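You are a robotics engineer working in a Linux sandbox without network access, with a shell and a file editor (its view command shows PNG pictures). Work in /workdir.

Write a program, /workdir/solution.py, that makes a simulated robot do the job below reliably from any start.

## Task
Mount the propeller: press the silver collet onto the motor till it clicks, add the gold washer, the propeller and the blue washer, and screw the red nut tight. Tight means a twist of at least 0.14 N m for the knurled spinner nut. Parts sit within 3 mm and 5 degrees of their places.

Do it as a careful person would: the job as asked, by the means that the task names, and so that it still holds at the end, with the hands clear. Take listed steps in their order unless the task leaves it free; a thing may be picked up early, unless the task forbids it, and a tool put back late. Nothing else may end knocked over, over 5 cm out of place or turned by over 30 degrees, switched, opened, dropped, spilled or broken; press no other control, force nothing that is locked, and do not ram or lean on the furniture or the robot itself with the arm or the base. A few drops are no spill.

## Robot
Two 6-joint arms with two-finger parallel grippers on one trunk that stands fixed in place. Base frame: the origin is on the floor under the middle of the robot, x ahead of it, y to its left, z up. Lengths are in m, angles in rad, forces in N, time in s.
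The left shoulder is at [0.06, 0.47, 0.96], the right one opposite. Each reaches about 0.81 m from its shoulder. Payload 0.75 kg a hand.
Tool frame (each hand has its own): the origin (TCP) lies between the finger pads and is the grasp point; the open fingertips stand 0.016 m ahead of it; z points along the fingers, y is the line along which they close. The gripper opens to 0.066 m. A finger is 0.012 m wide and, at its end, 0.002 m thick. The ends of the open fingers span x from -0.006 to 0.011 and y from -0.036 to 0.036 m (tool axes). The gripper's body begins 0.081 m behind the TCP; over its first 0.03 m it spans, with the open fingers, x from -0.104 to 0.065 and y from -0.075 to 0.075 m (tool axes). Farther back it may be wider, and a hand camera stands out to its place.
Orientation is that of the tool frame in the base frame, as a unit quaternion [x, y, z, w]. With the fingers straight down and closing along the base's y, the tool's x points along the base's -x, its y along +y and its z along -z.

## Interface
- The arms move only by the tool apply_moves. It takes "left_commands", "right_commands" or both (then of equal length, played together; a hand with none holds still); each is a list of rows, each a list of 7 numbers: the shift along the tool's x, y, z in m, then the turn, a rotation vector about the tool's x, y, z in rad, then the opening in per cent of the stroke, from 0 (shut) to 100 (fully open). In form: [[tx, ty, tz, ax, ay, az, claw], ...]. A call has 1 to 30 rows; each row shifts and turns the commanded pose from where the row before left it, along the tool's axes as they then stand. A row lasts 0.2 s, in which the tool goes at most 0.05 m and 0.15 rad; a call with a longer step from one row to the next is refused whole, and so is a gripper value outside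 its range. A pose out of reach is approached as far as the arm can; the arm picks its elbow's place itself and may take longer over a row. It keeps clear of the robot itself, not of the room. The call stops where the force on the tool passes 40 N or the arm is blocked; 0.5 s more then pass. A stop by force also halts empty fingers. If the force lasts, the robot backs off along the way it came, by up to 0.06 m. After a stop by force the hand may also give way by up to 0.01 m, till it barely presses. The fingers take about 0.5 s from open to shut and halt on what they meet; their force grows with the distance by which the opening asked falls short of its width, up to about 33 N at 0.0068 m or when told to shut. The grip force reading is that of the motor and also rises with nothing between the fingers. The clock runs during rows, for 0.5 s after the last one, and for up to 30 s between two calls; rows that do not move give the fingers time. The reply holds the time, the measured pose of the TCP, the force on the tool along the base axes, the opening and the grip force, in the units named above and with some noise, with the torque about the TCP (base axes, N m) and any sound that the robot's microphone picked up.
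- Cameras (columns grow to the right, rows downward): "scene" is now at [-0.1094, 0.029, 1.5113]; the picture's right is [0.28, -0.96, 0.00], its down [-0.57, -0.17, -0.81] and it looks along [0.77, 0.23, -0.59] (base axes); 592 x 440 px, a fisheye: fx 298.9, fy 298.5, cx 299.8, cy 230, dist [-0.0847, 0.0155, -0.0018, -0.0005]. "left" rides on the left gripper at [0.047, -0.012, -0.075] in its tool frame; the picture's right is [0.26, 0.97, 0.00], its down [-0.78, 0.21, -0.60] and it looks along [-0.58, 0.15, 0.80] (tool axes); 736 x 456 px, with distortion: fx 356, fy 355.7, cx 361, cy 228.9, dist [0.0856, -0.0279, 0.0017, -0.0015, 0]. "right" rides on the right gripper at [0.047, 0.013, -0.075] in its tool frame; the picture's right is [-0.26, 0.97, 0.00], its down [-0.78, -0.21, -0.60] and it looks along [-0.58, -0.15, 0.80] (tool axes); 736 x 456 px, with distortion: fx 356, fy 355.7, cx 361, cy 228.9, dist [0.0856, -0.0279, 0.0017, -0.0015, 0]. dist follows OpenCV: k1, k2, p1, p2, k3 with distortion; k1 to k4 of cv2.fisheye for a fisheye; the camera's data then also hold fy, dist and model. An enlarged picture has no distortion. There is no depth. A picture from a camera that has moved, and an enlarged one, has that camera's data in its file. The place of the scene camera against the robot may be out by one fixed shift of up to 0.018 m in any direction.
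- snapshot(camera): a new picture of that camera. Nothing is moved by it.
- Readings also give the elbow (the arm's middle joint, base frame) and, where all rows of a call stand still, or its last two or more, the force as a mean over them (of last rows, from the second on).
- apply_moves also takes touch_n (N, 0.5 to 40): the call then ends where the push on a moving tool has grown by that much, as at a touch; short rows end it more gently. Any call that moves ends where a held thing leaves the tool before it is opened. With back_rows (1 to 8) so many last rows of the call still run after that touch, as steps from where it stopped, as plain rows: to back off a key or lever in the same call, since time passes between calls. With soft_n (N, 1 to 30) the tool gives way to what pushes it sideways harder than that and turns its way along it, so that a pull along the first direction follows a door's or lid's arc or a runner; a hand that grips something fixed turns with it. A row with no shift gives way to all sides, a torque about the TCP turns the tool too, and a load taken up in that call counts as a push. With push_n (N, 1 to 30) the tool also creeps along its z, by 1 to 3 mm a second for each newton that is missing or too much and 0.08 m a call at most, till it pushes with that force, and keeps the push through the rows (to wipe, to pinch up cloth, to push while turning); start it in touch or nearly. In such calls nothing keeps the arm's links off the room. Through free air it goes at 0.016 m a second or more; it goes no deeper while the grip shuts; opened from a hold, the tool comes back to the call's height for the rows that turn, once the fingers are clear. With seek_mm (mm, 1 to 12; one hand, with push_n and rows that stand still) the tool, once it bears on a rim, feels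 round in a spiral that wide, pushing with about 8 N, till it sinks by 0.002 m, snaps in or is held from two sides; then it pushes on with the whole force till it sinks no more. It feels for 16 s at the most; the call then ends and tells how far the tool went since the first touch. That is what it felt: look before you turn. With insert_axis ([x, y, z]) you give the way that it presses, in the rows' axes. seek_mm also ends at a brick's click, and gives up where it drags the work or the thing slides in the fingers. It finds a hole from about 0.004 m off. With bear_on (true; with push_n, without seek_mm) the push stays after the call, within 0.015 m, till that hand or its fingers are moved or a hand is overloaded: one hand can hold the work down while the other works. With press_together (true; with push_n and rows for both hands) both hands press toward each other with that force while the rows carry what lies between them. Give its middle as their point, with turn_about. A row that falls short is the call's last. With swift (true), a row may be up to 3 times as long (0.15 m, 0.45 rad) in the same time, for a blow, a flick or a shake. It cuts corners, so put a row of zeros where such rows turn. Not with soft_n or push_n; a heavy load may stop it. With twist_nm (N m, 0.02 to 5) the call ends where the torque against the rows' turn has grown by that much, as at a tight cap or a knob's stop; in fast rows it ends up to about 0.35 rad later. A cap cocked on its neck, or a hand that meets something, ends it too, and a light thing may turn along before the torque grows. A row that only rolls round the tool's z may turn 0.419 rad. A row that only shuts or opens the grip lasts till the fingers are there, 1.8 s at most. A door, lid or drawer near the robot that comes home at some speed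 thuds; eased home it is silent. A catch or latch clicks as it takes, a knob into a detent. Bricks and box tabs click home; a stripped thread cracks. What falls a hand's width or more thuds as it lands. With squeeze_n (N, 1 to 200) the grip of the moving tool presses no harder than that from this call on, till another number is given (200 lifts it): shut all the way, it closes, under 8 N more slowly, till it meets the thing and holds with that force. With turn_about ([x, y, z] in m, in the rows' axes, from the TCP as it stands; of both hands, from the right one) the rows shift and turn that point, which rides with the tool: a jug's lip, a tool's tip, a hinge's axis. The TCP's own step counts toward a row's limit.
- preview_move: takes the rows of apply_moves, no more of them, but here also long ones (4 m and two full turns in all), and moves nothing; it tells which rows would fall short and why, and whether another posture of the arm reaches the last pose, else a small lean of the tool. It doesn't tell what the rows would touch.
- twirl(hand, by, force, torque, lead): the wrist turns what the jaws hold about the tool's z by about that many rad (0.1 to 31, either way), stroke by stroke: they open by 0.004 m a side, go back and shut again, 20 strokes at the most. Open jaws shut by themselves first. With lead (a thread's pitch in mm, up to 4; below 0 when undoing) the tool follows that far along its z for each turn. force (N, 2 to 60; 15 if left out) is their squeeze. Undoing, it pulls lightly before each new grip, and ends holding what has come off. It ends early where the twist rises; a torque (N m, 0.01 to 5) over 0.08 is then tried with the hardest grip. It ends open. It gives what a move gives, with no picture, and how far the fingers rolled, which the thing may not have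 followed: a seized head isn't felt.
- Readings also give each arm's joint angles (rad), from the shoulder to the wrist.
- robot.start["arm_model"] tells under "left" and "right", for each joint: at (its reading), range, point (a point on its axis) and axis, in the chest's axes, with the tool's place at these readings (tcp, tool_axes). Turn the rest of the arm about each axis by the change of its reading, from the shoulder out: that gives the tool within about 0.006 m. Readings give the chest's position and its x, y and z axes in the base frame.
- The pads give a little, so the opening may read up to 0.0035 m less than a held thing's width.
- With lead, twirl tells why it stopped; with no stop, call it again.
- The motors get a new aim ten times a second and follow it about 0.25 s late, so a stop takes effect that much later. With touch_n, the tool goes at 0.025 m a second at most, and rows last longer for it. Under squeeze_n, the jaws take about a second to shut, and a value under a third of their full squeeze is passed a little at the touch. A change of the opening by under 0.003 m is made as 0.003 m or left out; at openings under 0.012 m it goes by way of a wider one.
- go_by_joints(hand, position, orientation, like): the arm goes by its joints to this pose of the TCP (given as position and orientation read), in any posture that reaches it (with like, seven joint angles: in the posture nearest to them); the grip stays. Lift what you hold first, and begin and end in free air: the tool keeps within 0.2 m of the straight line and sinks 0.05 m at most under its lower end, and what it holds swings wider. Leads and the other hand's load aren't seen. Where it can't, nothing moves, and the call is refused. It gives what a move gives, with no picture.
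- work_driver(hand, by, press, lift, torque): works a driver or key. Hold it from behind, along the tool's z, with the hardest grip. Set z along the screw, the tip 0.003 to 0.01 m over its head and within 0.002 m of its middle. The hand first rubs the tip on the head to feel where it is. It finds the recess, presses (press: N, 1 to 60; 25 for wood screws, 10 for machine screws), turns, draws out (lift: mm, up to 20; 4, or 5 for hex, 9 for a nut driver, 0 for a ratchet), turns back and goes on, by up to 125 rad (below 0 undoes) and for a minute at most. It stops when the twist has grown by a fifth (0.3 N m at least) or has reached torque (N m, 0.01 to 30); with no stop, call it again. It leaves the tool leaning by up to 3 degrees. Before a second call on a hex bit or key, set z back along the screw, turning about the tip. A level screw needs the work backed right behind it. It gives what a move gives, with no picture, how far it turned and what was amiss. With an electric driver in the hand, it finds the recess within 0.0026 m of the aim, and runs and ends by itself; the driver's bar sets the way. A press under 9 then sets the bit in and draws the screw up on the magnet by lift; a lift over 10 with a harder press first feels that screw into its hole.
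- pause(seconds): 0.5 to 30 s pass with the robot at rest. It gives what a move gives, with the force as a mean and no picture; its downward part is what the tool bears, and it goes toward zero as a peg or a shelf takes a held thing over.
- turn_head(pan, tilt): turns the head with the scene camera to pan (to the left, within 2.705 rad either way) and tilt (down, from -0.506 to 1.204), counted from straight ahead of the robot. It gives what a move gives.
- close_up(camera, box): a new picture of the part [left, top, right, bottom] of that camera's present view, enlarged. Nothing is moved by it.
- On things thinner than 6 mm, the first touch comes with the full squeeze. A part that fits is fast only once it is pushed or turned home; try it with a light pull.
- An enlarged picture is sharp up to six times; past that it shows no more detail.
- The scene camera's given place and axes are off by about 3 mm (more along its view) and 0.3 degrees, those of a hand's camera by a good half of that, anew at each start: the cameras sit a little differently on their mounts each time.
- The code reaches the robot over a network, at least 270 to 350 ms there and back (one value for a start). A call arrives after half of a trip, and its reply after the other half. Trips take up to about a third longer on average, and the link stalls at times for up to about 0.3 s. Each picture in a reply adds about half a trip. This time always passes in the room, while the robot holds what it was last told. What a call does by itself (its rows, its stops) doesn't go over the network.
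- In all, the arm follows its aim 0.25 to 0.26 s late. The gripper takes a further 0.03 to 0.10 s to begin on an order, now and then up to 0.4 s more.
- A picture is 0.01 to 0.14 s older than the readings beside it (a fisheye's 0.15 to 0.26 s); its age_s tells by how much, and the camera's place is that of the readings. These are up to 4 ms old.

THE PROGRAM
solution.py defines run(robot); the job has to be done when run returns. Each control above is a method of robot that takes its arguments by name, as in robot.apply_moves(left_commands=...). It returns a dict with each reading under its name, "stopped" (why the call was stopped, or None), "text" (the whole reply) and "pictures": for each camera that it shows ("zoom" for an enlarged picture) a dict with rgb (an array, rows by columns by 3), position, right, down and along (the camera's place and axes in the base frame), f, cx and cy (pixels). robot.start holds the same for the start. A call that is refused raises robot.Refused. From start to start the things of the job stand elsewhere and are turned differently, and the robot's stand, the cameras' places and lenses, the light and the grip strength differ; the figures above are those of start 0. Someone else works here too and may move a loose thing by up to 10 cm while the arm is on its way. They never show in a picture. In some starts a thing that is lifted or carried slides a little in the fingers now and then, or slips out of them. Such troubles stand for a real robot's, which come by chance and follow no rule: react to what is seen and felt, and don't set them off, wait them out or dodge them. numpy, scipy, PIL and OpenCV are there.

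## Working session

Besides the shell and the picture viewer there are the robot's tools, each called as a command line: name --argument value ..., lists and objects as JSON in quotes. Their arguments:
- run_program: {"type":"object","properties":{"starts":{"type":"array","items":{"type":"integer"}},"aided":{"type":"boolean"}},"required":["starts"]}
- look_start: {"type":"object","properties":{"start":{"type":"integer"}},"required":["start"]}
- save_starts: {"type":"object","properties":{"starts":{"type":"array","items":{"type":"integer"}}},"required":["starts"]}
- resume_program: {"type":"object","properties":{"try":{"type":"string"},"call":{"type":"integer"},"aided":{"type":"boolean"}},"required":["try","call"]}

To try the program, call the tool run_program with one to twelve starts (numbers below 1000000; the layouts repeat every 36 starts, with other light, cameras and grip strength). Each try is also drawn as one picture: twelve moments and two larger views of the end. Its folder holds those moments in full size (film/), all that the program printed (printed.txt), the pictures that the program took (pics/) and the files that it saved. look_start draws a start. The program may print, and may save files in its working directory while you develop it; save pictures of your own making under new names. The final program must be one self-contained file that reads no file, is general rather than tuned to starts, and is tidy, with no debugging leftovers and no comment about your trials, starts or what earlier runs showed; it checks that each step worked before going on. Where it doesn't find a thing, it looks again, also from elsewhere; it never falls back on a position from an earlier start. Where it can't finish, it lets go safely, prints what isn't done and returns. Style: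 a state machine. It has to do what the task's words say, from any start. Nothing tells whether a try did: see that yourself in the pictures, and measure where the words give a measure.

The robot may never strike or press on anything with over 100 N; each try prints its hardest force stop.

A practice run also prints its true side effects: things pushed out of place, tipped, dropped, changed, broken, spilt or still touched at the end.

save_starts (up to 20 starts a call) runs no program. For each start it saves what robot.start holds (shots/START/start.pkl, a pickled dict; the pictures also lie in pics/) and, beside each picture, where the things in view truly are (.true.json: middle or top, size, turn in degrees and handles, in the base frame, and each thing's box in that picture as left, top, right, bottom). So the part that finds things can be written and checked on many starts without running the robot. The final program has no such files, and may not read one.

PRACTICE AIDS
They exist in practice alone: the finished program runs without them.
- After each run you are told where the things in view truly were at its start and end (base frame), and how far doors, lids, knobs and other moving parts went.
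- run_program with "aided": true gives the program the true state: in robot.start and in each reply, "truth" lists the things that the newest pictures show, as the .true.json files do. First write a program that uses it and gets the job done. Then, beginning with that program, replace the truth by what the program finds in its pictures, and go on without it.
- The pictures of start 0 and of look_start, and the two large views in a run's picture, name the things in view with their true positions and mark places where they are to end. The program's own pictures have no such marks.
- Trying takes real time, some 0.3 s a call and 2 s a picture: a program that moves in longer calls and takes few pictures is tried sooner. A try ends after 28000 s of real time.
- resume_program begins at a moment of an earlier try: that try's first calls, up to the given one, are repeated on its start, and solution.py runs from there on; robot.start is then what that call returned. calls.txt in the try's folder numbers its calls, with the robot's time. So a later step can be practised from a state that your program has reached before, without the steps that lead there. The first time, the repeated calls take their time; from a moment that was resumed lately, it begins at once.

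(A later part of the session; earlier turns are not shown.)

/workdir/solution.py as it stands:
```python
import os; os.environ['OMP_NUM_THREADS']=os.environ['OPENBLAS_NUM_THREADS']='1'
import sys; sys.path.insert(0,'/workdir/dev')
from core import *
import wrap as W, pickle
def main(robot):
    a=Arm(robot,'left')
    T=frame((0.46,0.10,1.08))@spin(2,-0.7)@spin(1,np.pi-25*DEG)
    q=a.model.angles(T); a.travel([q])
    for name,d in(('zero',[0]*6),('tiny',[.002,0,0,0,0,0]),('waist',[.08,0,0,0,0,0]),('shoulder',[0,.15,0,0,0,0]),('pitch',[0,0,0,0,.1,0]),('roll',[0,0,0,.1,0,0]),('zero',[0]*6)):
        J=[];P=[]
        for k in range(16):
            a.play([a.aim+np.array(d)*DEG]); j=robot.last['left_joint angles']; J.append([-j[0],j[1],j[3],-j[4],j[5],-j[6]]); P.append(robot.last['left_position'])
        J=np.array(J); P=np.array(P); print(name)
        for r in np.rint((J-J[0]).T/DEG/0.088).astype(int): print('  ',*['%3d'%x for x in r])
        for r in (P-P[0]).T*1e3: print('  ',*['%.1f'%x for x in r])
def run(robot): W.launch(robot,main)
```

```bash
cd /workdir; ls; ls src dev runs; wc -l src/*; cat build.py; cat src/00_head.py src/10_geometry.py src/20_view.py
```

```text
build.py
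dev
pics
runs
sheet.py
shots
solution.py
src
start0
tab.py
v
dev:
__pycache__
base.py
cam.py
core.py
dbg.py
geo.pkl
geo2.pkl
load.py
prep0.pkl
prep1.pkl
prep10.pkl
prep11.pkl
prep2.pkl
prep3.pkl
prep4.pkl
prep5.pkl
prep6.pkl
prep7.pkl
prep8.pkl
prep9.pkl
reg.py
survey_probe.py
t1.py
t10.py
t11.py
t12.py
t13.py
t14.py
t15.py
t16.py
t17.py
t18.py
t19.py
t2.py
t20.py
t3.py
t4.py
t5.py
t6.py
t7.py
t8.py
t9.py
wrap.py

runs:
002_start1
004_start0
005_start0
005_start1
006_start0
006_start108
006_start36
006_start72
007_start0
007_start1
007_start10
007_start11
007_start2
007_start3
007_start4
007_start5
007_start6
007_start7
007_start8
007_start9
008_start0
009_start0
010_start0
011_start36

src:
00_head.py
10_geometry.py
20_view.py
30_shapes.py
35_parts.py
38_search.py
40_bench.py
50_kinematics.py
55_arm.py
   22 src/00_head.py
   77 src/10_geometry.py
  141 src/20_view.py
  269 src/30_shapes.py
   24 src/35_parts.py
   50 src/38_search.py
  116 src/40_bench.py
  124 src/50_kinematics.py
  109 src/55_arm.py
  932 total
import glob,sys
src=''.join(open(f).read() for f in sorted(glob.glob('/workdir/src/*.py')))
open('/workdir/dev/core.py','w').write(src)
if len(sys.argv)>1: open('/workdir/solution.py','w').write(src)
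"""Mount a propeller: collet, gold washer, propeller, blue washer and spinner nut.

The head camera maps the bench.  The grain of the bench top in that map tells where a hand
camera truly is, which calibrates the soft arms.  Parts are located by fitting their outlines
to the pictures, on the bench, in the fingers and on the motor.  A state machine takes each
part through finding, picking, aligning, seating and checking, and then screws the nut tight.

Lengths are in metres and angles in radians; poses are 4 x 4 matrices in the base frame.
"""
import enum
import itertools
from dataclasses import dataclass, field

import cv2
import numpy as np
from scipy.optimize import least_squares
from scipy.spatial.transform import Rotation

MM = 0.001
DEG = np.pi / 180
UP = np.array([0.0, 0.0, 1.0])
BENCH_Z = 0.86


# ---------------------------------------------------------------- geometry

def unit(v):
    v = np.asarray(v, float)
    return v / (np.linalg.norm(v, axis=-1, keepdims=True) + 1e-12)


def norm(v):
    return np.linalg.norm(v, axis=-1)


def wrap(angle):
    return (angle + np.pi) % (2 * np.pi) - np.pi


def rot(vector):
    return Rotation.from_rotvec(vector).as_matrix()


def rotvec(matrix):
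    return Rotation.from_matrix(matrix).as_rotvec()


def frame(position=(0.0, 0.0, 0.0), axes=np.eye(3)):
    """Pose, or stack of poses, from positions and rotation matrices."""
    position, axes = np.asarray(position, float), np.asarray(axes, float)
    pose = np.zeros(np.broadcast_shapes(position.shape[:-1], axes.shape[:-2]) + (4, 4))
    pose[..., :3, :3], pose[..., :3, 3], pose[..., 3, 3] = axes, position, 1.0
    return pose


def spin(axis, angle):
    """Pose, or stack of poses, that turns about the x, y or z axis (0, 1, 2)."""
    angle = np.asarray(angle, float)
    pose = np.broadcast_to(np.eye(4), angle.shape + (4, 4)).copy()
    i, j = (axis + 1) % 3, (axis + 2) % 3
    pose[..., i, i] = pose[..., j, j] = np.cos(angle)
    pose[..., j, i], pose[..., i, j] = np.sin(angle), -np.sin(angle)
    return pose


def inverse(pose):
    axes = np.swapaxes(pose[..., :3, :3], -1, -2)
    return frame(-(axes @ pose[..., :3, 3:])[..., 0], axes)


def apply(pose, points):
    return np.asarray(points) @ pose[:3, :3].T + pose[:3, 3]


def shifted(pose, shift):
    return frame(pose[..., :3, 3] + shift, pose[..., :3, :3])


def nudged(pose, step):
    """The pose shifted by step[:3] and turned about its own origin by step[3:], in base axes."""
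    return frame(pose[:3, 3] + step[:3], rot(step[3:]) @ pose[:3, :3])


def difference(pose, other):
    """The step that nudges `other` onto `pose`."""
    return np.r_[pose[:3, 3] - other[:3, 3], rotvec(pose[:3, :3] @ other[:3, :3].T)]


def angle_between(a, b):
    return np.arccos(np.clip(np.sum(unit(a) * unit(b), -1), -1, 1))


def grid(*ranges):
    return np.stack(np.meshgrid(*ranges, indexing="ij"), -1).reshape(-1, len(ranges))


def span(half, step):
    count = int(round(half / step))
    return step * np.arange(-count, count + 1)


# ---------------------------------------------------------------- pictures

class View:
    """A picture with its camera: pose (x right, y down, z ahead), lens and white balance."""

    def __init__(self, rgb, pose, focal, centre, model=None, lens=None, wood=None):
        self.rgb, self.pose, self.model, self.lens = rgb, pose, model, lens
        self.focal, self.centre = np.asarray(focal, float), np.asarray(centre, float)
        self.wood = wood
        self.valid = None
        self.fingers = None
        self.maps = {}

    @classmethod
    def of(cls, picture):
        axes = np.array([picture["right"], picture["down"], picture["along"]], float).T
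        pose = frame(picture["position"], Rotation.from_matrix(axes).as_matrix())
        return cls(picture["rgb"], pose, (picture["f"], picture.get("fy", picture["f"])),
                   (picture["cx"], picture["cy"]), picture.get("model"), picture.get("dist"))

    @property
    def eye(self):
        return self.pose[:3, 3]

    def distort(self, x, y):
        if self.model == "fisheye":
            r = np.hypot(x, y) + 1e-12
            t = np.arctan(r)
            gain = t * np.polyval([*self.lens[3::-1], 1.0], t * t) / r
            return x * gain, y * gain
        if self.model:
            k1, k2, p1, p2, k3 = self.lens
            r2 = np.minimum(x * x + y * y, 2.5)
            gain = 1 + r2 * (k1 + r2 * (k2 + r2 * k3))
            return (x * gain + 2 * p1 * x * y + p2 * (r2 + 2 * x * x),
                    y * gain + 2 * p2 * x * y + p1 * (r2 + 2 * y * y))
        return x, y

    def project(self, points):
        local = (np.asarray(points) - self.eye) @ self.pose[:3, :3]
        depth = np.maximum(local[..., 2], 1e-4)
        plane = self.distort(local[..., 0] / depth, local[..., 1] / depth)
        return np.stack(plane, -1) * self.focal + self.centre

    def contains(self, pixels, margin=2):
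        height, width = self.rgb.shape[:2]
        return ((pixels >= margin) & (pixels < (width - margin, height - margin))).all(-1)

    def pixel_size(self, point):
        return ((point - self.eye) @ self.pose[:3, 2]) / self.focal[0]

    def from_above(self, corner, size, step):
        """This picture as a camera at the same place would take it looking straight down.

        Rows run along x and columns along y of the bench top, from `corner` on.
        """
        focal = (self.eye[2] - BENCH_Z) / step
        axes = np.array([[0.0, 1.0, 0.0], [1.0, 0.0, 0.0], [0.0, 0.0, -1.0]])
        centre = ((self.eye[:2] - corner) / step)[::-1]
        cells = grid(np.arange(size[0]), np.arange(size[1])) * step + corner
        pixels = self.project(np.c_[cells, np.full(len(cells), BENCH_Z)])
        pixels = pixels.reshape(*size, 2).astype(np.float32)
        top = View(cv2.remap(self.rgb, pixels, None, cv2.INTER_LINEAR), frame(self.eye, axes),
                   (focal, focal), centre, wood=self.wood)
        top.valid = self.contains(pixels)
        return top

    def reduced(self, factor):
        """The same view with pixels that are `factor` times as large."""
        rgb = cv2.resize(self.rgb, None, fx=1 / factor, fy=1 / factor, interpolation=cv2.INTER_AREA)
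        small = View(rgb, self.pose, self.focal / factor, (self.centre + 0.5) / factor - 0.5,
                     self.model, self.lens, self.wood)
        small.fingers = self.fingers
        return small

    def tones(self):
        """Log brightness, log red/green and log green/blue of each pixel."""
        logs = np.log(cv2.GaussianBlur(self.rgb.astype(np.float32), (0, 0), 0.8) + 4)
        return np.dstack([logs.max(2), logs[..., 0] - logs[..., 1], logs[..., 1] - logs[..., 2]])

    def find_wood(self):
        """The tone of the bench top, which serves as this camera's white balance."""
        tones = self.tones()[::3, ::3].reshape(-1, 3)
        brown = ((tones > (3.8, 0.08, 0.12)) & (tones < (5.54, 0.6, 0.8))).all(1)
        return np.median(tones[brown], 0) if brown.sum() > 500 else None

    def colour(self, name):
        """How well each pixel fits the named colour, from 0 to 1."""
        if name not in self.maps:
            tones = self.tones() - np.float32(self.wood)
            low, high, soft = (np.float32(x) for x in COLOURS[name])
            fit = np.clip(1 + np.minimum(tones - low, high - tones) / soft, 0, 1).min(2)
            if name == "shiny":
                fit *= self.glitter(tones[..., 0])
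            self.maps[name] = fit if self.valid is None else fit * self.valid
        return self.maps[name]

    def glitter(self, light):
        """How much the brightness varies over a few millimetres, from 0 to 1."""
        size = np.clip(1.2 * MM * self.focal[0] / max(self.eye[2] - BENCH_Z, 0.1), 1, 10)
        detail = np.abs(light - cv2.GaussianBlur(light, (0, 0), 1.5 * size))
        return np.clip(cv2.GaussianBlur(detail, (0, 0), size) / 0.06 - 0.3, 0, 1)

    def edges(self):
        """Edge strength from 0 to 1 for each of eight edge directions, a little spread out."""
        if "edges" not in self.maps:
            image = cv2.GaussianBlur(self.rgb.astype(np.float32), (0, 0), 0.7)
            level = cv2.GaussianBlur(image, (0, 0), 2.5) + 12
            across, down = (contrast(cv2.Sobel(image, -1, *d) / 8 / level) for d in ((1, 0), (0, 1)))
            xx, yy, xy = ((a * b).sum(2) for a, b in ((across, across), (down, down), (across, down)))
            strength, direction = np.sqrt(xx + yy), np.arctan2(2 * xy, xx - yy)
            strength = strength / (strength + 0.08)
            layers = []
            for k in range(8):
                layer = strength * np.maximum(np.cos(direction - k * np.pi / 4), 0) ** 2
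                layer = cv2.GaussianBlur(cv2.dilate(layer, np.ones((2, 2))), (0, 0), 0.8)
                layers.append(layer)
            self.maps["edges"] = np.array(layers)
        return self.maps["edges"]


def contrast(change):
    """A relative change of colour, weighted so that hue counts for more than shade."""
    shade = change.mean(-1, keepdims=True)
    return 0.5 * shade + 1.5 * (change - shade)


# Ranges of brightness, red/green and green/blue (logs, relative to the wood), and their softness.
COLOURS = {
    "wood": ((-1.2, -0.06, -0.1), (0.7, 0.06, 0.1), (0.2, 0.04, 0.06)),
    "red": ((-1.3, 0.45, -0.7), (1.5, 4.0, 0.15), (0.3, 0.2, 0.2)),
    "gold": ((-1.3, -0.25, 0.45), (1.5, 0.25, 4.0), (0.3, 0.1, 0.2)),
    "blue": ((-1.3, -4.0, -2.0), (1.5, -0.75, -0.75), (0.3, 0.2, 0.15)),
    "orange": ((-0.3, 0.17, 0.1), (1.5, 0.7, 0.9), (0.3, 0.08, 0.1)),
    "grey": ((-1.2, -0.6, -0.65), (0.3, -0.25, -0.28), (0.3, 0.1, 0.1)),
    "silver": ((-0.4, -0.5, -0.6), (1.5, -0.15, -0.15), (0.4, 0.1, 0.1)),
    "shiny": ((-0.9, -0.5, -0.6), (1.5, -0.03, -0.03), (0.4, 0.1, 0.1)),
    "black": ((-4.0, -0.6, -0.7), (-1.1, 0.2, 0.1), (0.3, 0.2, 0.2)),
}
```

```bash
cd /workdir; cat src/30_shapes.py src/35_parts.py src/38_search.py
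```

```text
# ---------------------------------------------------------------- shapes and outline fitting

class Shape:
    """A turned part.  Its z axis points up once it is mounted; its origin is at its base.

    The profile lists (radius, height, sharp) in mm, outward along the base and then upward.
    Marks are further points (x, y, z in mm) by colour that help to tell it from other things.
    """

    CELL = 0.25 * MM

    def __init__(self, name, colour, profile, marks=None):
        self.name, self.colour = name, colour
        self.profile = np.array([p[:2] for p in profile], float) * MM
        self.sharp = np.array([bool(p[2]) for p in profile])
        self.radius, self.height = self.profile.max(0)
        self.middle = np.array([0.0, 0.0, self.height / 2])
        self.marks = {c: np.array(points, float) * MM for c, points in (marks or {}).items()}
        size = (np.array([self.height, self.radius]) / self.CELL).astype(int) + 6
        section = np.zeros(size + (0, 4), np.uint8)
        corners = (self.profile / self.CELL + (4, 2)).round().astype(np.int32)
        corners[self.profile[:, 0] == 0, 0] = 0
        cv2.fillPoly(section, [corners], 1)
        self.section = cv2.erode(section, np.ones((3, 3)))[:, 4:] > 0
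        self.skin = self.surface(max(self.radius / 3.5, 2.5 * MM))

    def holds(self, points):
        """Which of these points, in the shape's own frame, lie inside it."""
        rows = np.clip(points[..., 2] / self.CELL + 2.5, 0, self.section.shape[0] - 1)
        columns = np.hypot(points[..., 0], points[..., 1]) / self.CELL + 0.5
        columns = np.minimum(columns, self.section.shape[1] - 1)
        return self.section[rows.astype(int), columns.astype(int)]

    def faces(self, step):
        """Rings (radius, height) that cover the surface, with the outward normal of each."""
        starts, runs = self.profile[:-1], np.diff(self.profile, axis=0)
        counts = np.maximum(1, np.rint(norm(runs) / step)).astype(int)
        face = np.repeat(np.arange(len(runs)), counts)
        share = (np.arange(len(face)) - (np.cumsum(counts) - counts)[face] + 0.5) / counts[face]
        return starts[face] + share[:, None] * runs[face], unit(runs[:, ::-1] * (1, -1))[face]

    def surface(self, step):
        """Points all over the surface, and their normals."""
        points, normals = [], []
        for (radius, height), (out, up) in zip(*self.faces(step)):
            count = max(4, int(2 * np.pi * radius / step))
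            points.append(ring(radius, height, count))
            normals.append(ring(out, up, count))
        return np.vstack(points), np.vstack(normals)

    def outline(self, eye, step):
        """Points on rims and silhouettes as seen from `eye`, and the directions across them."""
        points, normals = [], []
        for radius, height in self.profile[self.sharp]:
            rim = ring(radius, height, max(12, int(2 * np.pi * radius / step)))
            points.append(rim)
            normals.append(unit(rim * (1, 1, 0) * (height - eye[2]) - np.outer((rim - eye)[:, :2] * rim[:, :2] @ (1, 1), UP)))
        (radius, height), (out, up) = (columns.T for columns in self.faces(step))
        cosine = (out * radius - up * (eye[2] - height)) / (out * norm(eye[:2]) + 1e-12)
        grazed = np.abs(cosine) < 1
        for side in (-1, 1):
            turn = np.arctan2(eye[1], eye[0]) + side * np.arccos(np.clip(cosine, -1, 1))
            points.append(np.c_[radius * np.cos(turn), radius * np.sin(turn), height][grazed])
            normals.append(np.c_[out * np.cos(turn), out * np.sin(turn), up][grazed])
        return np.vstack(points), np.vstack(normals)


def ring(radius, height, count):
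    turn = (np.arange(count) + 0.5) * 2 * np.pi / count
    return np.c_[radius * np.cos(turn), radius * np.sin(turn), np.full(count, height)]


def in_fingers(points, width):
    """Which of these points, in the tool frame, lie in the fingers at that opening."""
    x, y, back = points[..., 0], np.abs(points[..., 1]) - width / 2, 17 * MM - points[..., 2]
    return ((back > 0) & (x > -1 * MM - 0.41 * back) & (x < 8 * MM + 0.22 * back)
            & (y > 0.1 * back - 1.5 * MM) & (y < 2 * MM + 0.42 * back))


SIGHT_LINE = np.geomspace(0.4 * MM, 60 * MM, 22)[:, None, None]


def visible(view, points, solids):
    """Which points the view shows, past the given (shape, pose) solids and the fingers."""
    line = points + SIGHT_LINE * unit(view.eye - points)
    seen = view.contains(view.project(points), 4)
    for shape, pose in solids:
        seen &= ~shape.holds(apply(inverse(pose), line)).any(0)
    if view.fingers:
        tool, width = view.fingers
        seen &= ~in_fingers(apply(inverse(tool), line), width).any(0)
    return seen


def seen_outline(view, shape, pose, step, others=()):
    points, normals = shape.outline(apply(inverse(pose), view.eye), step)
    points, normals = apply(pose, points), normals @ pose[:3, :3].T
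    seen = visible(view, points, [(shape, pose), *others])
    return points[seen], normals[seen]


def look_up(view, image, points, shifts, layers=0):
    """Values of a map (in the given layers) at the points, for each shift of the points."""
    height, width = image.shape[-2:]
    axes = view.pose[:3, :3] * (*view.focal, 1)
    own, moves = np.float32((points - view.eye) @ axes), np.float32(shifts @ axes)
    x, y, depth = (own[:, k] + moves[:, k, None] for k in range(3))
    column = np.clip(x / depth + np.float32(view.centre[0] + 0.5), 0, width - 1).astype(np.int32)
    row = np.clip(y / depth + np.float32(view.centre[1] + 0.5), 0, height - 1).astype(np.int32)
    return image.ravel()[(layers * height + row) * width + column]


def halo(view, shape, pose):
    """Points that appear a little outside the shape's silhouette."""
    middle = apply(pose, shape.middle)
    ray = unit(middle - view.eye)
    side = unit(np.cross(ray, view.pose[:3, 1]))
    plane = np.array([side, np.cross(ray, side)])
    flat = (apply(pose, shape.skin[0]) - middle) @ plane.T
    directions = ring(1, 0, 24)[:, :2]
    outermost = flat[np.argmax(directions @ flat.T, 1)]
    hull = outermost + 5.5 * MM * directions
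    return middle + np.vstack([hull, *(hull + t * (np.roll(hull, 1, 0) - hull) for t in (0.33, 0.67))]) @ plane


def colour_score(view, shape, pose, shifts, others=()):
    """How much the shape's visible parts show their colours and its surroundings do not."""
    points, normals = apply(pose, shape.skin[0]), shape.skin[1] @ pose[:3, :3].T
    facing = points[np.sum(normals * unit(view.eye - points), 1) > 0.35]
    groups = [(shape.colour, facing[::len(facing) // 40 + 1])]
    groups += [(colour, apply(pose, marks)) for colour, marks in shape.marks.items()]
    groups = [(c, p[visible(view, p, [(shape, pose), *others])]) for c, p in groups]
    scores = [look_up(view, view.colour(c), p, shifts).mean(1) for c, p in groups if len(p)]
    if not scores:
        return np.zeros(len(shifts))
    outside = look_up(view, view.colour(shape.colour), halo(view, shape, pose)[::2], shifts).mean(1)
    return np.mean(scores, 0) * (1 - outside)


def scan(view, shape, pose, shifts, others=()):
    """How well the view agrees with the shape at this pose moved by each of the shifts."""
    points, normals = seen_outline(view, shape, pose, 3 * MM, others)
    if len(points) < 8:
        return np.zeros(len(shifts))
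    across = view.project(points + MM * normals) - view.project(points)
    layers = np.rint(np.arctan2(across[:, 1], across[:, 0]) * 8 / np.pi).astype(np.int32) % 8
    edges = look_up(view, view.edges(), points, shifts, layers).mean(1)
    return edges * (0.2 + colour_score(view, shape, pose, shifts, others))


class Edges:
    """The edge strength across a shape's outline, sampled in one or more views."""

    SAMPLES = 41

    def __init__(self, views, shape, pose, reach, others):
        self.offsets = np.linspace(-reach, reach, self.SAMPLES)
        centre = apply(pose, shape.middle)
        rows, strengths, pixels = [np.zeros((0, 6))], [np.zeros((0, self.SAMPLES))], [[]]
        for view in views:
            pixel = view.pixel_size(centre)
            step = max(1.2 * MM, 3 * pixel)
            points, normals = seen_outline(view, shape, pose, step, others)
            if len(points):
                strengths.append(self.sample(view, points, normals, step, pixel))
                rows.append(np.c_[normals, np.cross(points - pose[:3, 3], normals)])
                pixels.append(np.full(len(points), pixel))
        self.jacobian, self.strength = np.vstack(rows), np.vstack(strengths)
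        self.noise = 0.1 * MM + 0.4 * np.concatenate(pixels)

    def sample(self, view, points, normals, step, pixel):
        along = unit(np.cross(normals, points - view.eye))
        spacing = self.offsets[1] - self.offsets[0]
        lines = points[:, None] + self.offsets[:, None] * normals[:, None]
        colours = np.mean([cv2.remap(view.rgb, view.project(lines + t * step * along[:, None])
                                     .astype(np.float32), None, cv2.INTER_LINEAR,
                                     borderMode=cv2.BORDER_REPLICATE)
                           for t in (-0.4, -0.2, 0, 0.2, 0.4)], 0, dtype=np.float32)
        width = max(0.8 * pixel / spacing, 0.6)
        sharp, level = (cv2.GaussianBlur(colours, (0, 1), sigma, borderType=cv2.BORDER_REPLICATE)
                        for sigma in (width, 5 * width))
        strength = norm(contrast(np.gradient(sharp, axis=1) * 2 * width / (level + 12)))
        return strength / (strength + 0.06)

    def best_step(self, spread, rng):
        """The step of the pose, among many tried at random, that puts most of it on edges."""
        strength = self.strength - self.strength.mean(1, keepdims=True)
        strength = np.pad(strength.astype(np.float32), ((0, 0), (1, 1)))
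        spacing, index = self.offsets[1] - self.offsets[0], np.arange(len(strength))
        best, scale = np.zeros(6), 1.0
        for blur in (2.0, 1.5, 1.0, 0.6):
            smooth = cv2.GaussianBlur(strength, (0, 1), blur)
            draws = best + scale * rng.standard_normal((900, 6)) * rng.random((900, 1)) ** 0.5
            draws[0] = best
            slots = draws @ (self.jacobian @ spread).T / spacing + self.SAMPLES / 2 + 1
            score = smooth[index, np.clip(slots, 0, self.SAMPLES + 1).astype(int)].mean(1)
            best, scale = draws[np.argmax(score - 0.003 * (draws ** 2).sum(1))], scale / 2
        return spread @ best

    def nearest(self):
        """For each outline point the offset of the most likely edge, and its weight."""
        s, index = self.strength, np.arange(len(self.strength))
        peak = np.zeros_like(s)
        peak[:, 1:-1] = s[:, 1:-1] * (s[:, 1:-1] >= s[:, :-2]) * (s[:, 1:-1] > s[:, 2:])
        closeness = 1 / (1 + (self.offsets / (2.5 * self.noise[:, None])) ** 2)
        k = np.clip(np.argmax(peak ** 2 * closeness, 1), 1, self.SAMPLES - 2)
        before, at, after = s[index, k - 1], s[index, k], s[index, k + 1]
        part = np.clip(0.5 * (before - after) / np.minimum(before - 2 * at + after, -1e-6), -1, 1)
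        offset = self.offsets[k] + part * (self.offsets[1] - self.offsets[0])
        weight = np.clip(peak[index, k] / 0.5, 0, 1) ** 2 / (1 + (offset / (1.5 * self.noise)) ** 2)
        return offset, weight


@dataclass
class Fit:
    pose: np.ndarray
    support: float
    colour: float

    @property
    def score(self):
        return self.support * (0.2 + self.colour)


def leeway(shift, turn, axes=np.eye(3)):
    """How far a pose may be off: shifts (mm) and turns (degrees) along the given axes."""
    spread = np.zeros((6, 6))
    spread[:3, :3] = axes * np.asarray(shift) * MM
    spread[3:, 3:] = axes * np.asarray(turn) * DEG
    return spread


def fit(views, shape, pose, spread, others=(), reach=3 * MM):
    """The pose near the given one at which the shape's outline lies on edges in the views."""
    views = [v for v in views if v.contains(v.project(apply(pose, shape.middle)), -30)]
    rng = np.random.default_rng(0)
    axis = pose[:3, 2]
    spread = spread.copy()
    spread[3:] -= np.outer(axis, axis @ spread[3:])
    spread[:3] -= np.cross(spread[3:].T, axis * shape.middle[2]).T
    start, found = pose, np.zeros(6)
    for stage in range(7):
        edges = Edges(views, shape, pose, reach if stage < 1 else 1.5 * MM, others)
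        if len(edges.strength) < 12:
            return Fit(start, 0.0, 0.0)
        if stage < 2:
            scale = min(1.0, 0.6 * edges.offsets[-1] / norm(edges.jacobian @ spread).mean())
            found += np.linalg.pinv(spread) @ edges.best_step(spread * scale, rng)
        else:
            offset, weight = edges.nearest()
            rows = edges.jacobian @ spread / edges.noise[:, None]
            weighted = 0.2 * rows.T * weight
            found += np.linalg.solve(weighted @ rows + np.eye(6),
                                     weighted @ (offset / edges.noise) - found)
        pose = nudged(start, spread @ found)
    return judge(views, shape, pose, others)


def judge(views, shape, pose, others=()):
    """How well the views bear out the shape at this very pose."""
    strength = Edges(views, shape, pose, 3 * MM, others).strength
    if len(strength) < 12:
        return Fit(pose, 0.0, 0.0)
    middle = Edges.SAMPLES // 2
    support = strength[:, middle - 1:middle + 2].max(1).mean() - strength.mean()
    colour = max(colour_score(view, shape, pose, np.zeros((1, 3)), others)[0] for view in views)
    return Fit(pose, float(support), float(colour))


def washer(name, colour, bore, radius, height, marks=None):
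    corners = [(bore, 0), (radius, 0), (radius, height), (bore, height), (bore, 0)]
    return Shape(name, colour, [(*c, i < 4) for i, c in enumerate(corners)], marks)


COLLET = Shape("silver collet", "shiny", [
    (3.2, 14, 0), (3.2, 0, 1), (8.5, 0, 1), (8.5, 5, 1), (6, 5, 1), (6, 16, 1), (3.85, 18, 0),
    (3.85, 47, 0), (2.9, 48, 1), (0, 48, 0), (0, 14, 0)])
GOLD = washer("gold washer", "gold", 6.3, 14, 13)
PROPELLER = washer("propeller", "grey", 4.3, 11, 12, {
    "grey": [(x * s, y, 6) for s in (-1, 1) for x in range(25, 96, 10) for y in (-3, 3)],
    "orange": [(x * s, 0, 6) for s in (-1, 1) for x in (110, 114, 118, 122)]})
PEG_SEAT = 19 * MM
BLUE = washer("blue washer", "blue", 4.3, 12, 5)
NUT = Shape("red nut", "red", [
    (4, 14, 0), (4, 0, 1), (15, 0, 1), (15, 14, 1), (14.5, 18, 0), (13.2, 23, 0), (11, 28, 0),
    (8, 33, 0), (4.5, 37, 0), (2, 38.7, 0), (0, 39, 0), (0, 14, 0)])
MOTOR = Shape("motor", "black", [
    (0, 62, 0), (21, 62, 1), (21, 91.3, 0), (20.5, 92, 1), (20.5, 94.3, 1), (9, 100.5, 0),
    (7, 100.5, 1), (7, 102, 1), (3, 102, 0), (3, 117, 1), (2, 118, 1), (0, 118, 0)], {
    "red": [(x, y, 99) for x in (-10, 10) for y in (-10, 10)] + [(-22, y, 58) for y in (-6, 0, 6)],
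    "silver": [(x, y, 8) for x in (-35, -15, 5) for y in (-48, -36, 36, 48)]})


# ---------------------------------------------------------------- searching for parts

def attitudes(shape):
    """The ways in which a part may rest on a flat top, as poses with its middle over the origin."""
    turns = spin(2, np.arange(0, 360, 12) * DEG)
    if shape is PROPELLER:
        return list(spin(2, np.arange(0, 180, 3) * DEG))
    if shape in (COLLET, NUT):
        tilt, height = (96 * DEG, 6 * MM) if shape is COLLET else (90 * DEG, shape.radius)
        return [np.eye(4), *(frame(height * UP) @ turns @ spin(1, tilt) @ frame(-shape.middle))]
    if shape is BLUE:
        return [np.eye(4), frame(PEG_SEAT * UP)]
    if shape is GOLD:
        return [np.eye(4), *(frame(11 * MM * UP) @ turns[::4] @ spin(1, 22 * DEG) @ frame(-shape.middle))]
    return [np.eye(4)]


def search(view, shape, spots, count=4):
    """The likeliest resting poses of the shape over the given spots (x, y), the best first."""
    resting = attitudes(shape)
    spots = np.c_[spots, np.full(len(spots), BENCH_Z)]
    blur = 0.4 * shape.radius / view.pixel_size(spots.mean(0))
    tinted = cv2.GaussianBlur(view.colour(shape.colour), (0, 0), blur)
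    spots = spots[look_up(view, tinted, apply(resting[-1], [shape.middle]), spots)[:, 0] > 0.15]
    if shape is PROPELLER:
        spots = spots[between_tips(view, spots)]
    side = 0.2 * (view.eye[2] - BENCH_Z)
    cells, found = np.floor(spots[:, :2] / side) @ (1000, 1), []
    for cell in np.unique(cells):
        group = spots[cells == cell]
        centre = group.mean(0)
        scores = np.array([scan(view, shape, shifted(pose, centre), group - centre) for pose in resting])
        for _ in range(2):
            k, i = np.unravel_index(scores.argmax(), scores.shape)
            found.append((scores[k, i], shifted(resting[k], group[i])))
            scores[:, norm(group - group[i]) < 15 * MM] = 0
    best = []
    for score, pose in sorted(found, key=lambda entry: -entry[0]):
        if score > 0 and all(norm(apply(pose, shape.middle) - apply(p, shape.middle)) > 8 * MM for p in best):
            best.append(pose)
    return best[:count]


def between_tips(view, spots):
    """Which spots have something orange at the distance of a blade's tip."""
    orange = cv2.GaussianBlur(view.colour("orange"), (0, 0), 2)
    tips = look_up(view, orange, ring(116 * MM, 6 * MM, 90), spots)
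    return tips.max(1, initial=0) > 0.6
```

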